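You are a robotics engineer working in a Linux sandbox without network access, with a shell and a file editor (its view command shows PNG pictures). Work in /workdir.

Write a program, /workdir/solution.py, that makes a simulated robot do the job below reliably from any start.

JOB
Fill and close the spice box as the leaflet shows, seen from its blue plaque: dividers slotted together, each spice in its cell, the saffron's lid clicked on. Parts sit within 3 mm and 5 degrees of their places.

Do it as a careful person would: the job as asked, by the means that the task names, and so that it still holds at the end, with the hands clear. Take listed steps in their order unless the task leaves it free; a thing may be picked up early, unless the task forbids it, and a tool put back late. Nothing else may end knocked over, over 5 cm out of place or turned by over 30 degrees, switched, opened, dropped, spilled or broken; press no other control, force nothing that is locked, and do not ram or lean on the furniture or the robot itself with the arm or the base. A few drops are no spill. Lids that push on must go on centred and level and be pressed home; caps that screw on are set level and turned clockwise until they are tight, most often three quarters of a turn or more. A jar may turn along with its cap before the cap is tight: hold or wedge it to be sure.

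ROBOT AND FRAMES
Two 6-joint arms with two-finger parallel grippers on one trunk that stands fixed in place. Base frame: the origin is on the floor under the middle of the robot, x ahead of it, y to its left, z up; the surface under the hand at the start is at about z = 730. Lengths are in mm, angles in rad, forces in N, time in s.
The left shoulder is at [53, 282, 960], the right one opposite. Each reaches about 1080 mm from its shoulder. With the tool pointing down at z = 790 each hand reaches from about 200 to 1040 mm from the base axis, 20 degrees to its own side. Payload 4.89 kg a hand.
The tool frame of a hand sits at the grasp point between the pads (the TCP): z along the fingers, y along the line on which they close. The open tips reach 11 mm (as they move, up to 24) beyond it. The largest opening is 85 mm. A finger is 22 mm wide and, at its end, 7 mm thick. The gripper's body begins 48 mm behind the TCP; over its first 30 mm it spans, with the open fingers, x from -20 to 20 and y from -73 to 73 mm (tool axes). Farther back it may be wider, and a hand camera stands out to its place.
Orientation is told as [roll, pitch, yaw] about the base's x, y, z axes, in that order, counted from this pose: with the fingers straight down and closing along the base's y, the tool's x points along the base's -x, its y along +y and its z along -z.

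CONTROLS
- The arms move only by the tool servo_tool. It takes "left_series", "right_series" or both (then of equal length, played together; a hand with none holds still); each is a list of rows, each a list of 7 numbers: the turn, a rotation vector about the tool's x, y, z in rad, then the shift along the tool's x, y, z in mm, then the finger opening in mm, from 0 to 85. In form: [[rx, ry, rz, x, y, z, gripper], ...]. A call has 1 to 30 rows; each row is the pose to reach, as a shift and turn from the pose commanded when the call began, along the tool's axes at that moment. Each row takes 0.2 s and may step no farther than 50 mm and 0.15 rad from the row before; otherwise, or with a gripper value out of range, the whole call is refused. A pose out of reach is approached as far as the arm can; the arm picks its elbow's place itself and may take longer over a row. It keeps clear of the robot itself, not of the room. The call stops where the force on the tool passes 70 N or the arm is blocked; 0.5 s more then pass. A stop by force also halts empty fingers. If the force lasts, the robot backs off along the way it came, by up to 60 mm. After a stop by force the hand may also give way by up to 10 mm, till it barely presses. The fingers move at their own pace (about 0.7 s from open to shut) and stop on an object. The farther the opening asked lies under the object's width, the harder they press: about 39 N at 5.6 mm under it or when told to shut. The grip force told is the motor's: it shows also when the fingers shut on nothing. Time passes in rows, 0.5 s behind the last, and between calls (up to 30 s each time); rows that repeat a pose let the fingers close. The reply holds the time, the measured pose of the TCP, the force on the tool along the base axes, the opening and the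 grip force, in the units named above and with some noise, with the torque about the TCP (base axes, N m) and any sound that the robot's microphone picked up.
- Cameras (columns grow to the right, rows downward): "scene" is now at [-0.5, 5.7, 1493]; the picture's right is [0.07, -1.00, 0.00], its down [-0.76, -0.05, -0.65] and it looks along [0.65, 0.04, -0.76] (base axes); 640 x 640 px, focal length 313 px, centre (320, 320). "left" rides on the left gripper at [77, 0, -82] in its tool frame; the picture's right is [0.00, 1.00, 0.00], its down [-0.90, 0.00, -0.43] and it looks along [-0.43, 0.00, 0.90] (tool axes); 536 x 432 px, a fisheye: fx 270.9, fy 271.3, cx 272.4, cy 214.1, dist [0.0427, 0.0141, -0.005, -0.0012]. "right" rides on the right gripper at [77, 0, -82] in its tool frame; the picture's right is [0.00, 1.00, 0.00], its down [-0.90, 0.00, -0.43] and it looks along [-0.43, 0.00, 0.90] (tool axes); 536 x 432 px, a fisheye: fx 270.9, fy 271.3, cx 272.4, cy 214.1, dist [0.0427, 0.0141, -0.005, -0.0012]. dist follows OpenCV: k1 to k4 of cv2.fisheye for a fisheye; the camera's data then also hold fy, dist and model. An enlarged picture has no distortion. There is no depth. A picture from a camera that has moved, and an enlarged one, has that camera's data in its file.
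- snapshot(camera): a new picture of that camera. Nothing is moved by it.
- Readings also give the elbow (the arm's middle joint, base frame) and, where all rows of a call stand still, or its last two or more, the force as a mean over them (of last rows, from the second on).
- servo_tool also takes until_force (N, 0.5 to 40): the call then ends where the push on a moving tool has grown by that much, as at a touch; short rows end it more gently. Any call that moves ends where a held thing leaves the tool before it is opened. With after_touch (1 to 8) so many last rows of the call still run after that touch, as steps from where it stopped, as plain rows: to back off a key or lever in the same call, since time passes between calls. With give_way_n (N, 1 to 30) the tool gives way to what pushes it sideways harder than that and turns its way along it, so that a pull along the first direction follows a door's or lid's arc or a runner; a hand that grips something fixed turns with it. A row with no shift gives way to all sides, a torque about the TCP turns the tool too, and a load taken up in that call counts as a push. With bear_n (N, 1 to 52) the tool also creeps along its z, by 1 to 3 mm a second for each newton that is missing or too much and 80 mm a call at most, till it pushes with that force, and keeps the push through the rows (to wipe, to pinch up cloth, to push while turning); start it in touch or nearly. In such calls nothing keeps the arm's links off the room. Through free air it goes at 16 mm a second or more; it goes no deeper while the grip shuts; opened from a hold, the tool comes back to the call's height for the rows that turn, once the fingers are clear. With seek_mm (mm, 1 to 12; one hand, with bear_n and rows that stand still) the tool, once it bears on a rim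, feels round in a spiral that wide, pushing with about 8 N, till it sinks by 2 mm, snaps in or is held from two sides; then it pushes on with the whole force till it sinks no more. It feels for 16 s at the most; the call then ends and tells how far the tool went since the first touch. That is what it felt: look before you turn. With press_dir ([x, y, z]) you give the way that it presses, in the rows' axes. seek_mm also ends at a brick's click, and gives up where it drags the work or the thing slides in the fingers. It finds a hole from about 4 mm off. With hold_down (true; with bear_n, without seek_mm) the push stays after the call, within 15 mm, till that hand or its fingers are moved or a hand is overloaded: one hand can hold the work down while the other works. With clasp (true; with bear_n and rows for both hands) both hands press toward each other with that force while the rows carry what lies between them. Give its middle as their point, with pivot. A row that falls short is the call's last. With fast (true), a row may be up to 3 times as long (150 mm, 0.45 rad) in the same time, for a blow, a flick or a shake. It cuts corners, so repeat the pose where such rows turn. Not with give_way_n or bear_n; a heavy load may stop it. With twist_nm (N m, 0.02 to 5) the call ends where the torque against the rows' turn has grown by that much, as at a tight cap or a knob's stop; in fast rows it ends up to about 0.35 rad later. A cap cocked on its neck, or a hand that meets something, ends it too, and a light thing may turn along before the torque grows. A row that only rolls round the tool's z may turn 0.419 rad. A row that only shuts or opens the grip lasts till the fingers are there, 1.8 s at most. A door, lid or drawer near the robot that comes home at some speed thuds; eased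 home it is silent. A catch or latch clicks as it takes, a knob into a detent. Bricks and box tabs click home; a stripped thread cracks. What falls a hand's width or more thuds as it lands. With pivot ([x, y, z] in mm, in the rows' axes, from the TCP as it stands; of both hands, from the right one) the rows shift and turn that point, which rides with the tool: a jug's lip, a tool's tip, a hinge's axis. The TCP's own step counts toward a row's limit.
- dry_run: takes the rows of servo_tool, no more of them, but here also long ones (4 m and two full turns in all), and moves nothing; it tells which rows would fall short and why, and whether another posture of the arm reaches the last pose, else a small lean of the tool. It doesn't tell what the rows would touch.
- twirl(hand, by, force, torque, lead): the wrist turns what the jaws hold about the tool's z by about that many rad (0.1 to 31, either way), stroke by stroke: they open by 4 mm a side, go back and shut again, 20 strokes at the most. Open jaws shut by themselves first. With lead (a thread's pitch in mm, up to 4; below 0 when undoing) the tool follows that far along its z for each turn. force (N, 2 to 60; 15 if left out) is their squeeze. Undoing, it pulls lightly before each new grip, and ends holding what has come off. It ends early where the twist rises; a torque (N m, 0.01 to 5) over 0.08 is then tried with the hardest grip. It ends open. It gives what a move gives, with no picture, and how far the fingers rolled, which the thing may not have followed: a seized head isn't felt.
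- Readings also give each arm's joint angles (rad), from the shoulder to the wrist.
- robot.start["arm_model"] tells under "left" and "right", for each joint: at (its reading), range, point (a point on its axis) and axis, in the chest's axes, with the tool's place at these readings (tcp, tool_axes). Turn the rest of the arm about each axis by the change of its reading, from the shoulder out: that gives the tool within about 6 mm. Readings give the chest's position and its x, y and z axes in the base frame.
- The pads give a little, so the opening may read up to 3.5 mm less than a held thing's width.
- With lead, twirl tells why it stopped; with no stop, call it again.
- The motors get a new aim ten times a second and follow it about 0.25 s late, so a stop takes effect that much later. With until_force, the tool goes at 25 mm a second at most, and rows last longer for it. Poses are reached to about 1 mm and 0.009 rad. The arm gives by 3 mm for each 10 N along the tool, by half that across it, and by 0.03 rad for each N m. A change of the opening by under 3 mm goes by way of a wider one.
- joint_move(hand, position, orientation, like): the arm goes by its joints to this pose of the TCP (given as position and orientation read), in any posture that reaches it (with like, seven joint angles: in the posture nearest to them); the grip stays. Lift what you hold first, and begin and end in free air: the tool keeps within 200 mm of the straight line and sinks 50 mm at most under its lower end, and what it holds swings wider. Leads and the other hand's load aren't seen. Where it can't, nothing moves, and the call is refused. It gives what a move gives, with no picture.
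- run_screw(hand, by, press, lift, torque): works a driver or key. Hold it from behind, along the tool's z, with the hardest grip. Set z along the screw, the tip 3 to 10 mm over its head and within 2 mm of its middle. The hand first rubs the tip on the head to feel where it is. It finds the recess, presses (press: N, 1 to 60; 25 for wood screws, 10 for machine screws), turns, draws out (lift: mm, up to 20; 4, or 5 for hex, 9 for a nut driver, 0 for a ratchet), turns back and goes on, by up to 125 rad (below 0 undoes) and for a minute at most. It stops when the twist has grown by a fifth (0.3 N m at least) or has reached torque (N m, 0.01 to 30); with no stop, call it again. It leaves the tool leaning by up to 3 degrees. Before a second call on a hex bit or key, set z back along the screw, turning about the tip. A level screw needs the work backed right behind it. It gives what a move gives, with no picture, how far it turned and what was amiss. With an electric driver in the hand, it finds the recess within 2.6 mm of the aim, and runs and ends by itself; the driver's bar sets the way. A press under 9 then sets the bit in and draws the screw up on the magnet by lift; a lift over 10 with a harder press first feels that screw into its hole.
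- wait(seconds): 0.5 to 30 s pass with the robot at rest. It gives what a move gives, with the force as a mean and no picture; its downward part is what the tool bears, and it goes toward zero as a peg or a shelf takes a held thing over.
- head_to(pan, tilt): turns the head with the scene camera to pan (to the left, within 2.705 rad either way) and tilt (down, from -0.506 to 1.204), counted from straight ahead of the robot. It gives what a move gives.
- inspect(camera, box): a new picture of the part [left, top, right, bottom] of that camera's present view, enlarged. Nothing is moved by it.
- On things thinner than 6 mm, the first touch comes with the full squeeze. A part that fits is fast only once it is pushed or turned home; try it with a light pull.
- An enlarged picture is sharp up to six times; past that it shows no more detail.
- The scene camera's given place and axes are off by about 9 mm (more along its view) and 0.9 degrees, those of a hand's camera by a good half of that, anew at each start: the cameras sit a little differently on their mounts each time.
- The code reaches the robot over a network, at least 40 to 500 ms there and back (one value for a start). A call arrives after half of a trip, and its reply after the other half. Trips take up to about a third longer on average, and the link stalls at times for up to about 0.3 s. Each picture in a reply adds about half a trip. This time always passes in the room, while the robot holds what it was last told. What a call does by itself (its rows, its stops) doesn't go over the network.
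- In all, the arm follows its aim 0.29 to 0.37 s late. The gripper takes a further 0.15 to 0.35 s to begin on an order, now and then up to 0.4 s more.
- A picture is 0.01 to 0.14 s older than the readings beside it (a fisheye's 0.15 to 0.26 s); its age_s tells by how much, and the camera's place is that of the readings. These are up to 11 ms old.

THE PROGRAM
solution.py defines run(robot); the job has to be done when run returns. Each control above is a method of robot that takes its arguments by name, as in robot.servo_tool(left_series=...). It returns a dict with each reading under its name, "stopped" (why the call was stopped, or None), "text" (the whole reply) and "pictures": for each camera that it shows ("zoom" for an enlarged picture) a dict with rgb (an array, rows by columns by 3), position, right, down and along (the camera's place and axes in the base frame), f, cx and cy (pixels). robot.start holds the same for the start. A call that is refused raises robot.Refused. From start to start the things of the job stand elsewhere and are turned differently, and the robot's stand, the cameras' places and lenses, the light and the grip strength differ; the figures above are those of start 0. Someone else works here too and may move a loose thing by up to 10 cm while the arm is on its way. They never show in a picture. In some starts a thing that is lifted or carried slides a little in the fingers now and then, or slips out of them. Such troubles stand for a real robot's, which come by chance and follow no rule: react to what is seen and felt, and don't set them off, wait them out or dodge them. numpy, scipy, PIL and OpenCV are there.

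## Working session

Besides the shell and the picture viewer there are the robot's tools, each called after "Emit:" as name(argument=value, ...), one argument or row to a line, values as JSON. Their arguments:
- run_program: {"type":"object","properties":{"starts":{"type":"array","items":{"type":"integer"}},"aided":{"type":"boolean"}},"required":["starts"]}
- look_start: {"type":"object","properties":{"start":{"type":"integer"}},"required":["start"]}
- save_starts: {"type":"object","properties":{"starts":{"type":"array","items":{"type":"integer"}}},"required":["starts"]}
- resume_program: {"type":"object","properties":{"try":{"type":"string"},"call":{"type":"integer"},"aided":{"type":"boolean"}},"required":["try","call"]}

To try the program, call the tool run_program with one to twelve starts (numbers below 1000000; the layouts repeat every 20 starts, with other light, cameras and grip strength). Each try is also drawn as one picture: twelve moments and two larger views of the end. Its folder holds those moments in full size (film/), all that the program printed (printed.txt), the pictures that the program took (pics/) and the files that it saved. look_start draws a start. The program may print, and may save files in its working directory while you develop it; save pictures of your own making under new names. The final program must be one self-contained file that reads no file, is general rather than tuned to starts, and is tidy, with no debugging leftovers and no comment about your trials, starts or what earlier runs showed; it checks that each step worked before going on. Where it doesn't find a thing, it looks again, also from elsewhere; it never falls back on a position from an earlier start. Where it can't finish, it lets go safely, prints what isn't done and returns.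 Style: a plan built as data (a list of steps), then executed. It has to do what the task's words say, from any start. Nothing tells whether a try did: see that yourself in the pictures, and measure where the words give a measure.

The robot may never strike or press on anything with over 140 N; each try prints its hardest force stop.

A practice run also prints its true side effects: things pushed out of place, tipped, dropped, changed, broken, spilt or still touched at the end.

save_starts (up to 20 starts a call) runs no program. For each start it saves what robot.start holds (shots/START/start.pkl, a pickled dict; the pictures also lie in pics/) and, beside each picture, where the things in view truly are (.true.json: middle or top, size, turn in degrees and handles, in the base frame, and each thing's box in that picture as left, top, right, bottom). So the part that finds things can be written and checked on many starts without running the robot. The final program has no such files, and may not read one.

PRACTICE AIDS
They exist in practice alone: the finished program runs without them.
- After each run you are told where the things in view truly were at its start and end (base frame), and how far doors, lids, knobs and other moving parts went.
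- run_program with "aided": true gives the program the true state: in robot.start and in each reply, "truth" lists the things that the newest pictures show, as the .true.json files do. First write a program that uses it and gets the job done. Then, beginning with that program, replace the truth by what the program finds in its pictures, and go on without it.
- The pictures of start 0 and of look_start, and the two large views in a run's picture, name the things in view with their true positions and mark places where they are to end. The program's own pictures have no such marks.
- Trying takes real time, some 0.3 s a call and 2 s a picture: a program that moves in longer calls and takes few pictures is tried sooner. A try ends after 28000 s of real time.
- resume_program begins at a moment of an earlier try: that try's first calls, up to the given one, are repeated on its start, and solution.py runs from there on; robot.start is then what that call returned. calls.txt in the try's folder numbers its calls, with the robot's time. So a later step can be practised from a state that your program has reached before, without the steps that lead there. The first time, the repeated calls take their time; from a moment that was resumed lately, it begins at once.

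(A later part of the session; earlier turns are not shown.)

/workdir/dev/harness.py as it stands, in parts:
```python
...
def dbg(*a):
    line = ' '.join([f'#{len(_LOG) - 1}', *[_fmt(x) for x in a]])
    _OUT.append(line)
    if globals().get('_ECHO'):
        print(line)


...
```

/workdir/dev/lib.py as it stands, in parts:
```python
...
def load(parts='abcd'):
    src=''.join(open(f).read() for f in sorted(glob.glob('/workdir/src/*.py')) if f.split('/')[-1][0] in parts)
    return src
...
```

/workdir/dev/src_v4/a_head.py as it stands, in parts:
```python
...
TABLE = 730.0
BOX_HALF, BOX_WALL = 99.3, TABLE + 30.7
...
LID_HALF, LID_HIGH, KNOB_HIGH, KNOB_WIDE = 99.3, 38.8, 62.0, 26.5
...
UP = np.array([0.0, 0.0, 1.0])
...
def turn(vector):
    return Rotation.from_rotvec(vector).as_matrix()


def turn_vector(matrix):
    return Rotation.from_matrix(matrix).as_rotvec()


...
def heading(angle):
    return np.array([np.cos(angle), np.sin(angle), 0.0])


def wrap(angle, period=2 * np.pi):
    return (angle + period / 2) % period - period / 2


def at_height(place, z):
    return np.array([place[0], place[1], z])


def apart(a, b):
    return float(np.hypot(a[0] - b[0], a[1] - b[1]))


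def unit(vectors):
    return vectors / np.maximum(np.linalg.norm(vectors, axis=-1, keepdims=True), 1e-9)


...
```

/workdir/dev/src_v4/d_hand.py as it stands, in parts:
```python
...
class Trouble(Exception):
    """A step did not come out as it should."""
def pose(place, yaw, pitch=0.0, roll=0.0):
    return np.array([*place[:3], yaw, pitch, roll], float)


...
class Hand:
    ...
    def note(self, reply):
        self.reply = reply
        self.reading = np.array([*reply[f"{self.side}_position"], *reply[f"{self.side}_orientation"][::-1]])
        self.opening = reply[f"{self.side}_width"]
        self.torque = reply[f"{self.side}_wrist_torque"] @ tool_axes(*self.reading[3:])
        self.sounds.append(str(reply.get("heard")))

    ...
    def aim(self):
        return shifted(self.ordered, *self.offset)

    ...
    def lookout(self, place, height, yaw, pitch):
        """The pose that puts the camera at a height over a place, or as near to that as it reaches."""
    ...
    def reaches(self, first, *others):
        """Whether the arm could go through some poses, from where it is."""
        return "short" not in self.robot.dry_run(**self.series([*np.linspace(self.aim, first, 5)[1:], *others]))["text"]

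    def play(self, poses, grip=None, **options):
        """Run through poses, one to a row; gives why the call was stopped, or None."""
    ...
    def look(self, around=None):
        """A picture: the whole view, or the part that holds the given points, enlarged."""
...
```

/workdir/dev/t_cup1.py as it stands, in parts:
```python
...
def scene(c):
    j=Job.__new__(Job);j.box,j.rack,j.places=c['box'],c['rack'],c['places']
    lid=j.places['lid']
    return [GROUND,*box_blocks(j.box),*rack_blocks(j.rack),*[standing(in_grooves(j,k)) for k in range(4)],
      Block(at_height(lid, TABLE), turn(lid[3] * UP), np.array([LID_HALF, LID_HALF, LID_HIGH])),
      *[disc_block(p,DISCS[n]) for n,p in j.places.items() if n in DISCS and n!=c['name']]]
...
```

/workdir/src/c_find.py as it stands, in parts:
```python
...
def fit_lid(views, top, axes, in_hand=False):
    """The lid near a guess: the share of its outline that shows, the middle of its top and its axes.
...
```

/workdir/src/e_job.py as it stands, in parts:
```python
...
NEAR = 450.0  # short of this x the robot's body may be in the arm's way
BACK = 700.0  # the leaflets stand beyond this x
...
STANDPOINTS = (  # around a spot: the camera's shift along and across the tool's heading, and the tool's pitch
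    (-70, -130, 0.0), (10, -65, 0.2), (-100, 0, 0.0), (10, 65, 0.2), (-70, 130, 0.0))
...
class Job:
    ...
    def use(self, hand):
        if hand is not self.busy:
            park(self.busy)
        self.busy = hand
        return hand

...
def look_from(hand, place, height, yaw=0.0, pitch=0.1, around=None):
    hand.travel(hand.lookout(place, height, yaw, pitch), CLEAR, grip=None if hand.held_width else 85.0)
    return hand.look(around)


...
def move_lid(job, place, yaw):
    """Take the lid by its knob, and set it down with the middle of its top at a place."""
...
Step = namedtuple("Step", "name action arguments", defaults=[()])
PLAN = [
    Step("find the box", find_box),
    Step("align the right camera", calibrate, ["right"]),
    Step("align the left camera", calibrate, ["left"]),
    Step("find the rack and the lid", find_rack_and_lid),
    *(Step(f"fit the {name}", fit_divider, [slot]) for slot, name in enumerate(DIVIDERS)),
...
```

```bash
cd /workdir && sed -n 380,930p src/e_job.py
```

```text
    return np.array([*job.in_box(ahead, left, BOX_TOP), wrap(job.box[2] + yaw, np.pi)])


def pick_from_rack(job, slot):
    """Measure, grip and lift a divider that stands in the rack; gives how it is held."""
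    hand, top = job.use(job.left), in_rack(job, slot)
    for height in (TABLE + 150, TABLE + 130):
        hand.travel(pose(at_height(top, height), top[3]), CLEAR, grip=40.0)
        view = hand.look(top[:3] + np.outer([-125, 125], heading(top[3])))
        top = needed(find_divider(view, top, slot > 1), f"the {DIVIDERS[slot]}")
    follow_rack(job, slot, top)
    job.places[DIVIDERS[slot]], grip = top, pose(top[:3] + UP, top[3])
    hand.move(shifted(grip, z=33), grip=18.0)
    held = take(job, DIVIDERS[slot], grip, DIVIDER_THICK, top[:3], turn(top[3] * UP))
    hand.rise(TABLE + 105, 15)
    return held


def search_around(job, slot, spot, reach, hint=None):
    """Seek a divider near a spot (x, y, z, yaw); gives a rating, the divider and what else is around."""
    middle = at_height(spot, TABLE + 25)
    views = look_around(job, job.left, middle, wrap(spot[3], np.pi), reach + 70)
    others = []
    for other in range(len(DIVIDERS) - 1, slot, -1):
        expected = standing(in_rack(job, other))
        rating, seen = DividerSearch(views, [GROUND], other > 1).follow(expected)
        dbg('   neighbour', other, rating, seen.middle - expected.middle, seen.axes[:, 2])
        others.append(seen if rating > 0.3 else expected)
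        if other == len(DIVIDERS) - 1 and rating > 0.5 and apart(seen.middle, expected.middle) > 4:
            follow_rack(job, other, spot_of(seen))
    blocks = job.blocks(slot) + others
    search = DividerSearch(views, blocks, slot > 1)
    rating, divider = search.find(middle, reach, hint)
    dbg('search', spot, rating, divider and divider.middle)
    if divider is not None:
        divider = search.slots_up(divider)
        divider = divider._replace(axes=divider.axes * ([1, -1, -1] if slot > 1 else 1))
    return rating, divider, blocks


def spot_of(divider):
    return np.array([*divider.middle, np.arctan2(divider.axes[1, 0], divider.axes[0, 0])])


def seek_divider(job, slot):
    """Find a divider wherever it is and however it lies; gives it and what else is around."""
    rack, box = in_rack(job, slot), in_grooves(job, slot)
    last, finds = job.places.get(DIVIDERS[slot], rack), []
    around = [last + [*150 * heading(k * np.pi / 2), 0] for k in range(4)]
    for spot in (last, rack, box, *around):
        rating, divider, blocks = search_around(job, slot, spot, 100)
        if rating > 0.35 and (rating < SURE or apart(divider.middle, spot) > 25):
            first_rating, first = rating, divider
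            rating, divider, blocks = search_around(job, slot, spot_of(first), 50, first)
            if apart(divider.middle, first.middle) < 3:
                rating = max(rating, first_rating)
        finds.append((rating, divider, blocks))
        if rating > SURE:
            break
    rating, divider, blocks = max(finds, key=lambda find: find[0])
    job.places[DIVIDERS[slot]] = spot_of(needed(divider if rating > 0.45 else None, f"the {DIVIDERS[slot]}"))
    return divider, blocks


def slide_onto(job, hand, goal, opening):
    """Bring the open fingers along their own direction to a grip."""
    hand.travel(drawn_back(goal, 110), CLEAR, grip=opening)
    if not hand.approach(drawn_back(goal, 35)):
        raise met_something(job, goal)
    hand.settle(drawn_back(goal, 35))
    if hand.touch(drawn_back(hand.aim, -36), 2, 2):
        if (goal - hand.at)[:3] @ tool_axes(*goal[3:])[:, 2] > 3:
            raise met_something(job, goal)
        hand.play([drawn_back(hand.aim, 1.2)] * 2)


def nudge(job, divider, blocks, skip):
    """Push a divider that cannot be gripped to where it can."""
    hand, pushes = job.busy, sorted(possible_pushes(divider, blocks), key=lambda push: -push[0])
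    if not pushes:
        raise Trouble("there is no room to grip it")
    _, axes, start, end = pushes[skip % len(pushes)]
    dbg('push', start, end)
    slide_onto(job, hand, pose_of(start + UP, axes), 0.0)
    hand.touch(shifted(hand.aim, *end - start), 3, 2)
    hand.move(shifted(hand.aim, *3 * unit(start - end)), 10, rest=0)
    hand.rise(CLEAR)


def hand_over(job, name, held, along):
    """The left hand holds a divider by its edges, so far from its middle; the right takes it by its top."""
    left, right = job.left, job.right
    place = np.clip(left.aim[:3], *MEETING)
    yaw = left.bearing(place) + 1.1
    axes = tool_axes(yaw, 0.0, np.pi / 4) @ TOOL_DOWN
    goals = [pose_of(place, axes * [way, way, 1] @ held[1].T) for way in (1, -1)]
    goal = min(goals, key=lambda goal: tool_axes(*goal[3:])[2, 2])
    goal[3] = yaw + wrap(goal[3] - yaw + np.pi / 2) - np.pi / 2
    left.rise(place[2])
    left.move(goal, 25)
    left.settle(goal)
    tool = tool_axes(*left.at[3:])
    top = left.at[:3] + tool @ held[0] + DIVIDER_HIGH / 2 * axes[:, 2]
    offset = along - np.copysign(max(66, abs(along)), along)
    grip = pose(top + offset * tool[:, 0] + 4 * axes[:, 2], yaw, 0.0, np.pi / 4)
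    dbg('hand over', goal, top, grip)
    slide_onto(job, right, grip, 26.0)
    held = hold(job, right, name, DIVIDER_THICK, top, axes)
    job.places[name][:] = [*top, yaw]
    withdraw(left)
    return held


def stand_up(job, held):
    """Stand a divider across a corner of the box, from where it can be taken by its middle."""
    hand, toward = job.busy, job.right.bearing(job.box) + np.pi
    corner = toward + wrap(job.box[2] + np.pi / 4 - toward, np.pi / 2)
    top, yaw = at_height(job.box, BOX_TOP + DIVIDER_HIGH) + 60 * heading(corner), wrap(corner + np.pi / 2, np.pi)
    goal = tool_for(held, top, yaw)
    hand.move(pose(hand.aim, hand.aim[3], *goal[4:]), 25)
    carry(hand, shifted(goal, z=60))
    hand.move(shifted(goal, z=15), 15)
    hand.settle(shifted(goal, z=15))
    hand.touch(shifted(hand.aim, z=-55), 1.5, 1)
    leave(job, top, yaw)
    hand.rise(CLEAR)


def best_grip(job, divider, blocks):
    """The best grip that is in reach, or None; those that have failed before count for less."""
    def merit(pair):
        return pair[0] - 8 * sum(apart(other, pair[1].place) < 8 for other in job.barred)

    beyond = []
    for _, grip in sorted(possible_grips(divider, blocks), key=merit, reverse=True):
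        goal = pose_of(grip.place, grip.axes)
        if not any((np.abs(goal - other) < [25, 25, 25, 0.1, 0.1, 0.1]).all() for other in beyond):
            if job.left.reaches(drawn_back(goal, 110), goal):
                return grip
            beyond.append(goal)
    return None


def pick_fallen(job, slot):
    """Take up a divider from wherever it is, upright and by its middle.

    Gives how it is held, or None if it is in its grooves already.
    """
    name = DIVIDERS[slot]
    for again in range(5):
        hand = job.use(job.left)
        look_at_box(job, hand)
        divider, blocks = seek_divider(job, slot)
        top = divider.middle + DIVIDER_HIGH / 2 * divider.axes[:, 2]
        ends = top + np.outer([-DIVIDER_HALF, DIVIDER_HALF], divider.axes[:, 0])
        if divider.axes[2, 2] > 0.98 and clearance(ends, [standing(in_grooves(job, slot))]).max() < 1.6:
            return None
        grip = best_grip(job, divider, blocks)
        if grip is None:
            nudge(job, divider, blocks, again + job.attempt - 1)
            continue
        goal = pose_of(grip.place, grip.axes)
        dbg('regrip', name, divider.middle, divider.axes[:, 2], goal, grip.opening, grip.flat, grip.along, grip.direct)
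        slide_onto(job, hand, goal, grip.opening)
        job.barred.append(goal)
        if grip.flat:
            held = hold(job, hand, name, DIVIDER_HIGH, divider.middle, divider.axes)
        else:
            held = hold(job, hand, name, DIVIDER_THICK, top, grip.axes @ TOOL_DOWN)
        hand.move(drawn_back(hand.aim, 30), 8, rest=0)
        hand.rise(hand.aim[2] + 60, 15)
        if grip.direct:
            return held
        stand_up(job, hand_over(job, name, held, grip.along) if grip.flat else held)
    raise Trouble("it cannot be taken by its middle")


def fit_divider(job, slot):
    rack_lost = job.attempt == 1 and DIVIDERS[0] not in job.places
    if rack_lost:
        find_rack_and_lid(job)
    held = pick_from_rack(job, slot) if job.attempt == 0 or rack_lost else pick_fallen(job, slot)
    if held is not None:
        yaw = in_grooves(job, slot)[3] - job.box[2]
        goal = hover(job, lambda: tool_for(held, in_grooves(job, slot)[:3], job.box[2] + yaw), TABLE + 105)
        work_in(job.left, goal, DIVIDER_FIT)
        leave(job, in_grooves(job, slot)[:3], job.box[2] + yaw)
    height = job.left.feel(in_grooves(job, slot)[:3], 7)
    dbg('CHECK divider', height - BOX_TOP)
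    if abs(height - BOX_TOP) > 2.5:
        raise Trouble(f"its top is {height - BOX_TOP:.0f} mm over the box's")


# ---------------------------------------------------------------- a cup or the cap that has gone astray

SEARCH_SPOTS = lattice((450, 720), (-260, 0, 260), [TABLE])


def hand_near(job, place):
    return job.left if place[1] > 0 else job.right


def find_fallen(job, name):
    """A cup or the cap, however it lies: near its last place, else anywhere on the table."""
    def search(place, radius):
        views = look_around(job, hand_near(job, place), at_height(place, TABLE + 30), 0.0, radius)
        return DiscSearch(views, job.blocks(len(DIVIDERS), name), DISCS[name])

    last, finds = job.places.get(name, job.box), [(0.45, None, None)]
    for spot in (last, *sorted(SEARCH_SPOTS, key=lambda spot: apart(spot, last))):
        for rating, guess in search(spot, 170).guesses(spot, 160)[:3]:
            dbg('guess', name, rating, guess.middle, guess.axes[:, 2])
            if rating > 0.26:
                close = search(guess.middle, 80)
                rating, block = close.guesses(guess.middle, 30)[0]
                share, block = close.fit(block)
                dbg('close', name, rating, share, block.middle, block.axes[:, 2])
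                if rating + share > SURE:
                    return close.top_first(block, job.fallen.get(name, 0 * UP))
                finds.append((rating + share, close, block))
    _, close, block = max(finds, key=lambda find: find[0])
    return needed(close, f"the {name}").top_first(block, job.fallen.get(name, 0 * UP))


def landing(job, hand, held, half, pitch, blocks):
    """The tool's pose that sets a held cylinder down, with this pitch, where the table has most room."""
    options = []
    for (one, other), offset in product(combinations(job.table, 2), (-1.6, -1.2, -0.6, 0.0, 0.6, 1.2, 1.6)):
        spot = (one + other) / 2
        yaw, free = hand.bearing(spot) + offset, clearance(spot + 5 * UP, blocks[1:])
        tool = tool_axes(yaw, pitch)
        axis = tool @ held[1][:, 2]
        middle = spot + (half[2] * abs(axis[2]) + half[0] * np.hypot(*axis[:2])) * UP
        goal = pose(middle - tool @ held[0], yaw, pitch)
        if free > 35 and hand.slack(shifted(goal, z=110)) > 15 and (pitch < 0.5 or abs(offset) > 1):
            room = clearance(hand_points(goal, 2 * half[0] + 11), blocks[1:]).min()
            options.append((min(room, 25) + 0.5 * min(free, 80) - 8 * axis[0] * (abs(axis[2]) < 0.6)
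                            - 0.02 * apart(spot, hand.aim) - 0.1 * max(NEAR - spot[0], spot[0] - 600, 0), room, goal))
    for _, room, goal in sorted(options, key=lambda option: -option[0])[:12]:
        if room > 5 and hand.reaches(shifted(goal, z=110), goal):
            return goal
    raise Trouble("there is no room to set it down")


def turn_upward(job, name, block):
    """Take up a fallen cup or cap and set it down as near to upright as may be; gives where its top points."""
    hand = job.use(hand_near(job, block.middle))
    if hand.slack(pose(at_height(block.middle, CLEAR), 0.0)) < 15:
        hand = job.use(job.left if hand is job.right else job.right)
    leaflets = Block(np.array([max(BACK, block.middle[0]) + 180, 0, TABLE]), np.eye(3), np.array([100, 900, 400]))
    blocks = job.blocks(len(DIVIDERS), name) + [leaflets]
    turnings = sorted(possible_turnings(block, blocks, hand.bearing(block.middle)), key=lambda pair: 8 * sum(
        np.linalg.norm((other - pair[1].goal) * [1, 1, 1, 30, 30, 30]) < 12 for other in job.barred) - pair[0])
    turning = needed(next((turning for _, turning in turnings[:400:8]
                           if hand.reaches(drawn_back(turning.goal, 110), turning.goal)), None), "a way to grip it")
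    dbg('turning', name, hand.side, block.middle, block.axes[:, 2], *turning)
    slide_onto(job, hand, turning.goal, turning.opening)
    job.barred.append(turning.goal)
    held = hold(job, hand, name, turning.width, block.middle, block.axes)
    hand.rise(max(CLEAR, hand.aim[2] + 60), 12)
    goal = landing(job, hand, held, block.half, turning.pitch, blocks)
    dbg('landing', goal)
    carry(hand, pose(at_height(goal, hand.aim[2]), goal[3], hand.aim[4]))
    hand.move(pose(at_height(goal, hand.aim[2]), *goal[3:]), rest=0)
    if not hand.approach(shifted(goal, z=12)):
        raise met_something(job, goal)
    hand.touch(shifted(goal, z=-12), 1.5, 1)
    tool = tool_axes(*goal[3:])
    leave(job, at_height(goal[:3] + tool @ held[0], TABLE + DISCS[name].high))
    hand.move(drawn_back(hand.aim, 60), 10, rest=0)
    hand.rise(CLEAR + 20)
    hand.move(pose(hand.aim, hand.aim[3]), rest=0)
    return tool @ held[1][:, 2] * [1, 1, 0]


def seek_upright(job, name):
    """Look for a standing cup or cap around its last place, then all over; tells whether it is found."""
    last = job.places.get(name, job.box)
    middle = np.array([min(last[0], SURVEY_LIMIT - 50), last[1]])
    views = scan(job, hand_near(job, last), middle + [(-90, 0), (-20, 90), (50, 0), (-20, -90)])
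    outside = [other for other in DISCS if other not in job.places or apart(job.places[other], job.box) > BOX_HALF]
    return name in (note_discs(job, views, [name], last, 200, (0.0, BOX_FLOOR - TABLE))
                    or find_spices(job, {name, *outside}))


def seek_disc(job, name):
    """Find a cup or the cap that is not where it was, and stand it up if it has fallen over."""
    if name not in job.fallen and seek_upright(job, name):
        return
    look_at_box(job, job.use(job.left))
    for _ in range(5):
        block = find_fallen(job, name)
        block = settled(block, BOX_FLOOR if apart(block.middle, job.box) < BOX_HALF else TABLE)
        job.places[name] = np.append(block.middle + block.half[2] * UP, 0.0)
        job.fallen[name] = block.axes[:, 2]
        if block.axes[2, 2] > 0.993:
            del job.fallen[name]
            return
        job.fallen[name] = turn_upward(job, name, block)
    raise Trouble(f"the {name} cannot be stood up")


# ---------------------------------------------------------------- the cups and the lids

def between_cells(job, hand):
    """The yaws that put a hand's fingers in the corners of a cell."""
    yaws = wrap(job.box[2] + np.pi / 4 + np.arange(4) * np.pi / 2)
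    return [yaw for yaw in yaws if abs(yaw - hand.bearing(job.box)) < 1.7]


def choose_grip(job, name, target, strangers):
    """The hand for a cup or the cap, its yaw there and over the box, and the lean that it needs to reach."""
    place, options = job.places[name][:3], []
    spread = 45 if place[2] > BOX_TOP else 62
    barred = [grip[3] for grip in job.barred if apart(grip, place) < 100]
    for yaw in np.arange(-1.6, 1.61, 0.1):
        fingers = place + np.outer([-spread, -30, 30, spread], heading(yaw + np.pi / 2))
        merit = min([job.room_at(finger, place, strangers) for finger in fingers] + [24]) - 3 * abs(yaw)
        if barred:
            camera_outward = np.sin(yaw) * (job.box[1] - place[1]) > 0
            merit += 15 * camera_outward + sum(50 * min(abs(yaw - other), 1.0) for other in barred)
        for hand in (job.left, job.right):
            for lean in np.arange(0.0, -0.51, -0.1):
                ends = [end for end in between_cells(job, hand) if all(
                    hand.slack(pose(at_height(spot, CLEAR), end, lean)) > 15 for spot in (target, job.box))]
                if ends and hand.slack(pose(at_height(place, CLEAR), yaw, lean)) > 15:
                    end = min(ends, key=lambda end: abs(end - yaw))
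                    options.append((merit + 60 * lean + 3 * (hand is job.busy), hand, yaw, end, lean))
                    break
    if not options:
        raise Trouble(f"the {name} is out of reach")
    return max(options, key=lambda option: option[0])[1:]


def grip_disc(job, name, yaw, lean):
    """Grip a cup or the cap where it has just been measured; gives how it is held."""
    disc, top = DISCS[name], job.places[name][:3]
    grip = pose(top - disc.depth * UP - fingertip(disc.wide) * tool_axes(yaw, lean)[:, 2], yaw, lean)
    if not job.busy.approach(shifted(grip, z=disc.depth + 8), disc.wide + 12):
        raise met_something(job, grip)
    return take(job, name, grip, disc.wide, top, turn(yaw * UP))


def pick_disc(job, name, target):
    """Find, grip and lift a cup or the cap; gives how it is held, and its yaw for the box."""
    disc = DISCS[name]

    def come_to(goal):
        job.use(hand).rise(min(goal[2], CLEAR))
        if not hand.approach(goal, 85.0):
            raise met_something(job, pose(guess, yaw))

    for again in range(3):
        if again or name not in job.places or name in job.fallen:
            seek_disc(job, name)
        guess = job.places[name][:3]
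        hand, yaw, _, lean = choose_grip(job, name, target, [])
        come_to(hand.lookout(guess - 60 * heading(yaw), TABLE + 290, yaw, lean))
        view = hand.look()
        top = sight_disc(view, guess, disc, 9)
        if top is not None:
            break
    else:
        raise Trouble(f"the {name} is not to be seen")
    around = round_places([view], top, 100, TABLE + CUP_HIGH, CUP_RIM)
    hand, yaw, end, lean = choose_grip(job, name, target, [place for score, place, _ in around if score > 0.5])
    dbg('pick', name, top, hand.side, yaw, end, lean)
    come_to(pose(at_height(top, max(top[2], TABLE + CUP_HIGH) + 54), yaw, lean))
    job.places[name][:3] = measure_disc(hand, top, name)
    held = grip_disc(job, name, yaw, lean)
    hand.rise(max(CLEAR - CUP_HIGH + disc.high, hand.aim[2] + 45), 15)
    return held, end - job.box[2]


def cell_top(job, name):
    """Where the middle of a cup's top, or of the cap's, belongs."""
    ahead, left = CELLS.get(name, CELLS["saffron"])
    return job.in_box(ahead * CELL, left * CELL, BOX_FLOOR + CUP_HIGH + CAP_OVER * (name == "cap"))


def set_down(job, goal, top):
    """Shift a part that stands in its cell, still held, exactly to its goal, and let go of it."""
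    hand = job.busy
    hand.settle(pose(at_height(goal, hand.at[2] + 1.5), *goal[3:]))
    hand.touch(shifted(hand.aim, z=-4), 2, 1)
    leave(job, top)
    hand.rise(CLEAR - 40)


def fit_cup(job, name):
    held, yaw = pick_disc(job, name, cell_top(job, name))
    hand = job.busy
    goal = hover(job, lambda: tool_for(held, cell_top(job, name), wrap(job.box[2] + yaw)), CLEAR)
    work_in(hand, goal, CUP_FIT)
    set_down(job, goal, cell_top(job, name))
    hand.move(pose(at_height(goal, CLEAR), *goal[3:]), grip=85.0)
    job.places[name][:3] = measure_disc(hand, cell_top(job, name), name)
    dbg('CHECK cup', job.places[name][:3] - cell_top(job, name))


def fit_cap(job):
    held, yaw = pick_disc(job, "cap", cell_top(job, "cap"))
    hand = job.busy
    goal = hover(job, lambda: tool_for(held, cell_top(job, "cap"), wrap(job.box[2] + yaw)), CLEAR - 20)
    hand.move(hand.lookout(job.box - 15 * heading(goal[3]), CLEAR + 80, *goal[3:5]), 25)
    top = measure_disc(hand, cell_top(job, "saffron"), "saffron") + CAP_OVER * UP
    job.left.sounds, job.right.sounds = [], []
    work_in(hand, tool_for(held, top, goal[3]), CAP_FIT)
    hand.touch(shifted(hand.aim, z=-10), 15, 1)
    leave(job, top)
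    hand.rise(CLEAR - 40)
    if hand.slack(pose(at_height(top, CLEAR), goal[3])) < 15:
        hand = job.use(job.left)
    hand.travel(pose(at_height(top, CLEAR - 20), wrap(goal[3], np.pi)), CLEAR - 20, grip=85.0)
    top = job.places["cap"][:3] = measure_disc(hand, top, "cap")
    height = hand.feel(top, 20)
    clicked = any("snap" in sound for sound in job.left.sounds + job.right.sounds)
    dbg('CHECK cap', height - top[2], clicked, top - cell_top(job, 'cap'))
    if abs(height - top[2]) > (4.0 if clicked else 1.8):
        raise Trouble("it has not clicked on")


def centre_cups(job):
    """See that each cup stands in the middle of its cell, and shift those that do not."""
    for allowed in (1.8, 2.0, 2.3, 2.7):
        hand, astray = job.use(job.left), []
        look_at_box(job, hand)
        for name in ["cap" if name == "saffron" else name for name in CELLS]:
            goal, disc = cell_top(job, name), DISCS[name]
            top = centre_disc(hand.look(cube(goal, [35, 35, 0])), goal, disc, 7)
            dbg('CHECK cell', name, None if top is None else top - goal)
            if top is None or apart(top, goal) > allowed:
                astray.append((name, top))
        if not astray:
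            return
        for name, top in astray:
            if top is None and name != "cap":
                fit_cup(job, name)
                break
            job.places[name][:3] = needed(top, "the cap")
            yaw = min(between_cells(job, hand), key=abs)
            hand.travel(pose(at_height(top, CLEAR - 25), yaw), CLEAR - 25)
            held = grip_disc(job, name, yaw, 0.0)
            set_down(job, tool_for(held, cell_top(job, name), yaw), cell_top(job, name))
    raise Trouble("not all cups stand in the middle of their cells")


def sight_lid(job, hand):
    """Measure the lid, and note its place; gives the middle of its top and its axes."""
    last = job.places["lid"]
    views = [look_from(hand, last[:3] - [back, 0, 0], last[2] + height, 0.0, pitch)
             for back, height, pitch in ((70, 290, 0.0), (30, 220, 0.1))]
    share, top, axes = fit_lid(views, last[:3], turn(last[3] * UP))
    if share < 0.7:
        x, y, yaw = needed(find_square(views, last, 130, glass=True), "the lid")
        share, top, axes = fit_lid(views, np.array([x, y, TABLE + LID_HIGH]), turn(yaw * UP))
    if share < 0.6:
        raise Trouble("the lid is not to be seen")
    yaw = np.arctan2(axes[1, 0], axes[0, 0])
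    job.places["lid"] = np.array([*top, wrap(yaw, np.pi / 2)])
    return top, axes @ turn((job.places["lid"][3] - yaw) * UP)


def move_lid(job, place, yaw):
    """Take the lid by its knob, and set it down with the middle of its top at a place."""
    hand = job.use(job.left)
    top, axes = sight_lid(job, hand)
    grip = pose_of(top + (KNOB_HIGH - LID_HIGH + 4) * axes[:, 2], axes @ TOOL_DOWN)
    hand.travel(shifted(grip, z=30), max(CLEAR, grip[2] + 30), grip=48.0)
    held = take(job, "lid", grip, KNOB_WIDE, top, axes)
    high = max(hand.aim[2] + 20, TABLE + 138)
    hand.rise(high, 15)
    carry(hand, pose(at_height(place, high), yaw))
    tool = tool_axes(*hand.at[3:])
    share, top, axes = fit_lid([hand.look()], hand.at[:3] + tool @ held[0], tool @ held[1], in_hand=True)
    if share < 0.6:
        raise Trouble("the lid does not hang as it should")
    work_in(hand, tool_for(((top - hand.at[:3]) @ tool, tool.T @ axes), place, yaw), LID_FIT)
    leave(job, place, yaw)


def close_box(job):
    hand = job.use(job.left)
    if job.attempt:
        if apart(sight_lid(job, hand)[0], job.box) < 2 * LID_HALF:
            move_lid(job, job.lid_home[:3], wrap(job.lid_home[3], np.pi / 2))
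        centre_cups(job)
    look_at_box(job, hand)
    closed = at_height(job.box, BOX_WALL + LID_HIGH)
    move_lid(job, closed, wrap(job.box[2], np.pi / 2))
    knob = closed + (KNOB_HIGH - LID_HIGH) * UP
    height = hand.feel(knob, 8)
    sight_lid(job, hand)
    dbg('CHECK lid', height - knob[2], job.places['lid'] - [*closed, wrap(job.box[2], np.pi / 2)])
    if abs(height - knob[2]) > 2.0:
        raise Trouble("it does not sit down on the box")


# ---------------------------------------------------------------- the plan

CELLS = {  # in the leaflet's order; each cell is told from the plaque as (ahead, left)
    "sumac": (1, -1), "rose": (1, 0), "nigella": (1, 1),
    "salt": (0, -1), "saffron": (0, 0), "cardamom": (0, 1),
    "cumin": (-1, -1), "chilli": (-1, 0), "turmeric": (-1, 1)}

ATTEMPTS = 7
Step = namedtuple("Step", "name action arguments", defaults=[()])
PLAN = [
    Step("find the box", find_box),
    Step("align the right camera", calibrate, ["right"]),
    Step("align the left camera", calibrate, ["left"]),
    Step("find the rack and the lid", find_rack_and_lid),
    *(Step(f"fit the {name}", fit_divider, [slot]) for slot, name in enumerate(DIVIDERS)),
    Step("find the spices", find_spices),
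    *(Step(f"put the {name} in its cell", fit_cup, [name]) for name in CELLS),
    Step("click the saffron's lid on", fit_cap),
    Step("centre the cups", centre_cups),
    Step("close the box", close_box),
]


def carry_out(job, step):
    """Try a step until it has worked, whatever stopped it before; tells whether it has."""
    job.barred = []
    for job.attempt in range(ATTEMPTS):
        dbg('STEP', step.name, job.attempt)
        try:
            step.action(job, *step.arguments)
            return True
        except Exception as trouble:
            print(f"{step.name}: {trouble}")
            dbg('TROUBLE', trouble, '' if isinstance(trouble, Trouble) else 'CRASH ' + __import__('traceback').format_exc())
        try:
            let_go(job)
        except Exception as trouble:
            print(f"  letting go: {trouble}")
            dbg('TROUBLE', trouble, '' if isinstance(trouble, Trouble) else 'CRASH ' + __import__('traceback').format_exc())
    return False


def run(robot):
    job = Job(robot)
    steps = list(PLAN)
    while steps and carry_out(job, steps[0]):
        steps.pop(0)
    try:
        park(job.busy)
    except (Trouble, robot.Refused) as trouble:
        print(f"parking: {trouble}")
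    print("Not done: " + "; ".join(step.name for step in steps) if steps else "The box is filled and closed.")
```

```bash
cd /workdir && cat dev/x_lid.py dev/harness.py dev/build.py dev/lib.py dev/check.py dev/show.py dev/x_cuplive.py; ls runs | tail -15; nproc; free -g
```

```text
# ---- experiment: lose the lid on its way
_carry = carry
_SHARE = [None]


def carry(hand, goal):
    if _SHARE[0] is None or hand.held_width < 20 or hand.held_width > 30:
        return _carry(hand, goal)
    share, _SHARE[0] = _SHARE[0], None
    start = hand.aim
    corner = pose((goal[0], start[1], start[2]), *start[3:])
    path = [*np.linspace(start, corner, int(apart(start, corner) / 25) + 2)[1:], *np.linspace(corner, goal, int(apart(goal, corner) / 25) + 2)[1:]]
    k = int(share * len(path))
    path = (path + [path[-1]] * 6)[:k + 4]
    for s in range(0, max(k - 8, 0), 8):
        pass
    if k > 8:
        hand.play(path[:k - 6])
        path, k = path[k - 6:], 6
    series = hand.series(path)
    for i, row in enumerate(series['left_series']):
        row[6] = 0.0 if i < k - 2 else 40.0
    hand.held_width = 0.0
    hand.note(hand.robot.servo_tool(**series))
    hand.ordered, hand.grip = hand.reading.copy(), 40.0
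    dbg('DROP lid', share)
    raise Trouble('lost')


def arm(job, share):
    if apart(job.places['lid'], job.box) < 50:
        move_lid(job, job.lid_home[:3], wrap(job.lid_home[3], np.pi / 2))
    _SHARE[0] = share


_close = PLAN.pop()
for _s in (0.25, 0.45, 0.6, 0.75, 1.0, 0.88):
    PLAN += [Step('arm', arm, [_s]), _close]
ATTEMPTS = 4


# ---- dev harness
import pickle as _pickle
np.set_printoptions(suppress=True, linewidth=250, precision=2)
_LOG = []


def _fmt(x):
    if isinstance(x, np.ndarray) and x.ndim == 1 and x.dtype.kind == 'f':
        return '[' + ' '.join(f'{v:.4f}' if abs(v) < 0.1 else f'{v:.3f}' if abs(v) < 4 else f'{v:.2f}' for v in x) + ']'
    if isinstance(x, (float, np.floating)):
        return f'{x:.2f}'
    if isinstance(x, (tuple, list)):
        return '(' + ', '.join(_fmt(v) for v in x) + ')'
    return str(x)


_OUT = []


def dbg(*a):
    line = ' '.join([f'#{len(_LOG) - 1}', *[_fmt(x) for x in a]])
    _OUT.append(line)
    if globals().get('_ECHO'):
        print(line)


def sound(reply):
    known = ('clock', 'left', 'right', 'chest', 'head pan', 'stopped')
    return [l for l in reply['text'].split('\n') if l.strip() and not l.startswith(known)] or ''


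def _strip(r):
    r = dict(r)
    r['pictures'] = {k: {a: b for a, b in p.items() if a != 'rgb'} for k, p in r.get('pictures', {}).items()}
    return r


class _Rec:
    def __init__(self, robot):
        self._r = robot
        self.start = robot.start
        self.Refused = robot.Refused
        _LOG.append(('start', {}, _strip(robot.start)))

    def __getattr__(self, name):
        def call(**kw):
            try:
                r = getattr(self._r, name)(**kw)
            except self.Refused as e:
                _LOG.append((name, kw, str(e)))
                raise
            _LOG.append((name, kw, _strip(r)))
            return r
        return call


_run = run


def run(robot):
    try:
        _run(_Rec(robot))
    except Exception as e:
        import traceback
        _OUT.append('CRASH ' + traceback.format_exc())
        print('CRASH', repr(e))
    finally:
        import time
        _OUT.append(f'CPU {time.process_time():.0f}')
        if type(robot).__name__ != 'Replay':
            _pickle.dump(_LOG, open('log.pkl', 'wb'))
            open('dbg.txt', 'w').write('\n'.join(_OUT) + '\n')
import sys,glob,re
src='\n\n\n'.join(open(f).read().strip('\n') for f in sorted(glob.glob('/workdir/src/*.py')))+'\n'
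if len(sys.argv)>1 and sys.argv[1]=='final':
    src=''.join(l for l in src.splitlines(True) if not l.lstrip().startswith('dbg('))
else:
    src+=open('/workdir/dev/harness.py').read()
    for f in sys.argv[1:]: src+=open(f).read()
compile(src,'solution.py','exec')
open('/workdir/solution.py','w').write(src)
import glob,pickle,numpy as np,cv2
def load(parts='abcd'):
    src=''.join(open(f).read() for f in sorted(glob.glob('/workdir/src/*.py')) if f.split('/')[-1][0] in parts)
    return src
def thing(t,name): return [x for x in t if x['name']==name]
def getlog(d):
    L=pickle.load(open(d+'/log.pkl','rb'));return L
def getpic(d,L,i,cam=None):
    r=L[i][2];k=cam or list(r['pictures'])[0];p=dict(r['pictures'][k])
    p['rgb']=cv2.imread(picfile(d,L,i,k))[...,::-1].copy();return p
def picfile(d,L,i,k=None):
    k=k or list(L[i][2]['pictures'])[0]
    files=sorted(glob.glob(f'{d}/pics/*_{k}.png'),key=lambda f:int(f.split('/')[-1].split('_')[0]))
    n=sum(1 for e in L[:i] if isinstance(e[2],dict) and k in e[2]['pictures'])
    return files[n]
class Replay:
    replay=True
    class Refused(Exception):pass
    def __init__(s,d):
        s.d=d;s.L=getlog(d);s.i=0;s.start=s.get(0)
    def get(s,i):
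        r=dict(s.L[i][2]);r['pictures']={k:getpic(s.d,s.L,i,k) for k in r['pictures']};return r
    def __getattr__(s,name):
        def call(**kw):
            s.i+=1
            if s.i>=len(s.L) or s.L[s.i][0]!=name: raise SystemExit(f'replay diverged at {s.i}: {name}')
            return s.get(s.i)
        return call
def dbg(*a): print(*a)
import re
def mounts(d):
    M={}
    for l in open(d+'/dbg.txt'):
        m=re.match(r'#\d+ calibrate (\w+) \[(.*?)\]',l)
        if m: M[m.group(1)]=np.array(m.group(2).split(),float)[3:]
    return M
def vec(l,k=0): return np.array(re.findall(r'\[(.*?)\]',l)[k].split(),float)
def lines(d,key): return [(int(l.split()[0][1:]),l.rstrip()) for l in open(d+'/dbg.txt') if key in l]
def getview(G,d,L,i):
    side=L[i][1]['camera'];j=i
    while not isinstance(L[j][2],dict) or f'{side}_width' not in L[j][2]: j-=1
    return G['View'](getpic(d,L,i),L[j][2][f'{side}_width'],mounts(d).get(side,np.zeros(7)))
def env(parts='abcd'):
    G={'dbg':lambda *a:None};exec(load(parts),G);return G
np.set_printoptions(suppress=True,linewidth=200,precision=2)
"""usage: python3 dev/check.py < file with lines: start: box x y yaw | 4 dividers x y z yaw | 9 cups x y z | lid x y z yaw | cap x y z"""
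import sys,re,numpy as np
CELLS={"turmeric":(-1,1),"chilli":(-1,0),"cumin":(-1,-1),"cardamom":(0,1),"saffron":(0,0),"salt":(0,-1),"nigella":(1,1),"rose":(1,0),"sumac":(1,-1)}
for line in sys.stdin:
    if not line.strip(): continue
    tag,rest=line.split(':')
    box,div,cups,lid,cap=[np.array(p.split(),float) for p in rest.split('|')]
    div=div.reshape(4,2);cups=cups.reshape(9,2)
    c=div.mean(0);yaw=np.radians(box[2]+90)
    out=[]
    for cc in (c,box[:2]):
        e=[np.linalg.norm((p-cc)@A-59.1*np.array(k)) for p,k in zip(cups,CELLS.values())]
        out.append(f'cups max {max(e):.1f} ({list(CELLS)[int(np.argmax(e))]})')
    d=(div-c)@A
    print(tag,out,'div',np.round(d,0).tolist(),'lid',round(np.linalg.norm(lid[:2]-c),1),'cap-saffron',round(np.linalg.norm(cap[:2]-cups[4]),1))
import sys
sys.path.insert(0,'/workdir/dev')
from lib import *
from mont import mont
d=sys.argv[1];L=getlog(d)
cols=int(sys.argv[2]);sc=float(sys.argv[3])
mont([picfile(d,L,int(i)) for i in sys.argv[4:]],'/workdir/tmp/m.png',cols,sc)


# ---- experiment: lose each cup once on its way, and take the views for a search
def drop_on_way(job, hand, goal, share):
    hand.rise(goal[2])
    start = hand.aim
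    near, far = sorted((hand.aim, goal), key=lambda end: end[0])
    stops = [start] + [pose((near[0], far[1], hand.aim[2]), *far[3:])] * int(far[0] > max(BACK, near[0] + 30)) + [goal]
    path = []
    for a, b in zip(stops, stops[1:]):
        path += list(np.linspace(a, b, int(max(apart(a, b) / 25, np.abs(a[3:] - b[3:]).sum() / 0.13)) + 2)[1:])
    others = [p for n, p in job.places.items() if n in DISCS and n != job.taken[0]]
    risky = [i for i, p in enumerate(path) if apart(p, job.box) < 135 or any(15 < apart(p, o) < 48 for o in others)]
    k = max(risky[int(share * len(risky))], 1)
    if k > 12:
        hand.play(path[:k - 8])
        path, k = path[k - 8:], 8
    path = (path + [path[-1]] * 8)[:k + 4]
    series = hand.series(path)
    for i, row in enumerate(series[hand.side + '_series']):
        row[6] = 0.0 if i < k - 2 else 64.0
    hand.held_width = 0.0
    hand.note(hand.robot.servo_tool(**series))
    hand.ordered, hand.grip = hand.reading.copy(), 64.0
    dbg('DROP', job.taken[0], k, len(path))


def true_cup(hand, name):
    r = hand.robot.snapshot(camera=hand.side)
    key = 'saffron cup lid' if name == 'cap' else 'rose petal cup' if name == 'rose' else name + ' cup'
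    return [(t['centre'], t['tilt'], t['yaw']) for t in r.get('truth', []) if t['name'] == key]


_hover = hover
_DROPS = {'sumac', 'saffron', 'cumin', 'turmeric', 'cap', 'cardamom', 'chilli', 'salt'}


def hover(job, goal, z):
    name = job.taken[0]
    if name not in _DROPS:
        return _hover(job, goal, z)
    _DROPS.discard(name)
    rng = np.random.default_rng(int(abs(job.box[0] * 1000) + sum(map(ord, name))) % 100000)
    drop_on_way(job, job.busy, pose(at_height(job.box, z), *goal()[3:]), rng.random() ** 1.5)
    raise Trouble('lost')


_find_fallen = find_fallen


def find_fallen(job, name):
    try:
        return _find_fallen(job, name)
    finally:
        dbg('TRUTH', name, true_cup(job.busy, name))


ATTEMPTS = 4
SEARCH_SPOTS = SEARCH_SPOTS[[1, 4]]
028_start64
029_start60
029_start61
029_start63
029_start64
030_start84
030_start85
030_start86
030_start87
030_start88
030_start89
030_start90
030_start91
030_start92
030_start93
2
               total        used        free      shared  buff/cache   available
Mem:               3           0           3           0           0           3
Swap:              0           0           0
```

```bash
cd /workdir && ls shots/0 shots/0/pics && python3 -c "
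import json,glob
t=json.load(open(glob.glob('shots/0/pics/*scene.true.json')[0]))
for x in (t if isinstance(t,list) else t.get('things',t)):
    if 'lid' in x['name'] or 'box' in x['name']: print(x)
"; ls runs/030_start84 runs/030_start84/pics | head -30; wc -l runs/030_start84/calls.txt; tail -5 runs/030_start84/calls.txt; df -h /workdir; du -sh runs
```

```text
shots/0:
pics
start.pkl

shots/0/pics:
000_left.json
000_left.png
000_left.true.json
000_right.json
000_right.png
000_right.true.json
000_scene.json
000_scene.png
000_scene.true.json
{'name': 'spice box', 'centre': [619.0, 70.0, 748.0], 'size': [199.0, 200.0, 37.0], 'yaw': -90.0, 'tilt': 0, 'foot_top_z': [730.0, 767.0], 'box': [276, 298, 345, 355]}
{'name': 'spice box lid', 'centre': [810.0, 358.0, 761.0], 'size': [199.0, 199.0, 62.0], 'yaw': -87.0, 'tilt': 0, 'foot_top_z': [730.0, 792.0], 'handles': [[810.0, 358.0, 786.0]], 'box': [200, 258, 268, 304]}
{'name': 'saffron cup lid', 'centre': [718.0, -289.0, 736.0], 'size': [54.0, 54.0, 12.0], 'yaw': 111.0, 'tilt': 0, 'foot_top_z': [730.0, 742.0], 'box': [415, 301, 432, 315]}
runs/030_start84:
calls.txt
film
film.png
pics
printed.txt
solution.py

runs/030_start84/pics:
000_left.json
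000_left.png
000_right.json
000_right.png
000_scene.json
000_scene.png
004_left.json
004_left.png
006_left.json
006_left.png
011_right.json
011_right.png
014_right.json
014_right.png
016_right.json
016_right.png
019_right.json
019_right.png
023_right.json
023_right.png
027_right.json
541 runs/030_start84/calls.txt
537 1216.0 s snapshot
538 1218.9 s servo_tool
539 1219.3 s snapshot
540 1221.5 s servo_tool
541 1225.6 s servo_tool
Filesystem      Size  Used Avail Use% Mounted on
/dev/vda        252G  2.4G   79G   3% /
917M	runs
```

```bash
cd /workdir && cat > dev/x_liddata.py <<'EOF'


# ---- experiment: lose the lid on its way, take views, recover by the truth
_carry = carry
_SHARE = [None]


def carry(hand, goal):
    if _SHARE[0] is None or hand.held_width < 20 or hand.held_width > 30:
        return _carry(hand, goal)
    share, _SHARE[0] = _SHARE[0], None
    start = hand.aim
    near, far = sorted((hand.aim, goal), key=lambda end: end[0])
    stops = [start] + [pose((near[0], far[1], hand.aim[2]), *far[3:])] * int(far[0] > max(BACK, near[0] + 30)) + [goal]
    path = []
    for a, b in zip(stops, stops[1:]):
        path += list(np.linspace(a, b, int(max(apart(a, b) / 25, np.abs(a[3:] - b[3:]).sum() / 0.13)) + 2)[1:])
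    k = max(int(share * len(path)), 1)
    if k > 12:
        hand.play(path[:k - 8])
        path, k = path[k - 8:], 8
    path = (path + [path[-1]] * 8)[:k + 4]
    series = hand.series(path)
    for i, row in enumerate(series['left_series']):
        row[6] = 0.0 if i < k - 2 else 40.0
    hand.held_width = 0.0
    hand.note(hand.robot.servo_tool(**series))
    hand.ordered, hand.grip = hand.reading.copy(), 40.0
    dbg('DROP lid', share)
    raise Trouble('lost')


def true_lid(hand):
    r = hand.robot.snapshot(camera=hand.side)
    return [t for t in r.get('truth', []) if t['name'] == 'spice box lid'], r.get('truth', [])


def lose(job, share):
    hand = job.use(job.left)
    if job.attempt:
        return
    _SHARE[0] = share
    move_lid(job, at_height(job.box, BOX_WALL + LID_HIGH), wrap(job.box[2], np.pi / 2))


def study(job):
    hand, last = job.left, job.places['lid']
    dbg('CASE', last, job.box)
    views = [look_from(hand, last[:3] - [back, 0, 0], last[2] + height, 0.0, pitch)
             for back, height, pitch in ((70, 290, 0.0), (30, 220, 0.1))]
    dbg('OLDVIEWS')
    middle = at_height(last, TABLE + 50)
    ring = middle + np.array([190 * heading(k * np.pi / 6) for k in range(12)])
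    for along, across, pitch in STANDPOINTS:
        eye = middle + (along, across, 0)
        eye[0] = min(eye[0], BACK)
        while eye[0] < NEAR and not hand.reaches(hand.lookout(eye, TABLE + 340, 0.0, pitch)):
            eye[0] += 40
        look_from(hand, eye, TABLE + 340, 0.0, pitch, ring)
        dbg('ZOOM')
        hand.look()
        dbg('WHOLE')
    look_from(hand, last[:3] - [30, 0, 0], last[2] + 290, 0.0, 0.1)
    t, everything = true_lid(hand)
    dbg('TRUTH', t)
    dbg('ALL', [(x['name'], x['centre'], x['tilt']) for x in everything])
    t = t[0]
    centre, z = np.array(t['centre']), unit(np.subtract(t['handles'][0], t['centre']))
    axes = turn(unit(np.cross(UP, z)) * np.radians(t['tilt'])) @ turn(wrap(np.radians(t['yaw']), np.pi / 2) * UP)
    _KNOWN[:] = [centre + (LID_HIGH - 31) * axes[:, 2], axes]
    job.places['lid'] = np.array([*_KNOWN[0], wrap(np.radians(t['yaw']), np.pi / 2)])


_KNOWN = []
_sight_lid = sight_lid


def sight_lid(job, hand):
    if not _KNOWN:
        return _sight_lid(job, hand)
    top, axes = _KNOWN
    _KNOWN.clear()
    views = [look_from(hand, top - [back, 0, 0], top[2] + height, 0.0, pitch)
             for back, height, pitch in ((70, 290, 0.0), (30, 220, 0.1))]
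    share, t2, a2 = fit_lid(views, top, axes)
    dbg('REFIT', share, t2 - top, turn_vector(axes.T @ a2))
    return top, axes


def go_home(job):
    if job.attempt:
        study(job)
    move_lid(job, job.lid_home[:3], wrap(job.lid_home[3], np.pi / 2))


_close = PLAN.pop()
_rng = np.random.default_rng()
for _s in (0.55, 0.7, 0.85, 0.95, 0.62, 0.78):
    PLAN += [Step('lose', lose, [_s + _rng.uniform(-0.04, 0.04)]), Step('study', study), Step('home', go_home), Step('centre', centre_cups)]
PLAN.append(_close)
ATTEMPTS = 3
EOF
python3 dev/build.py dev/x_liddata.py
```

```text
(no output)
```

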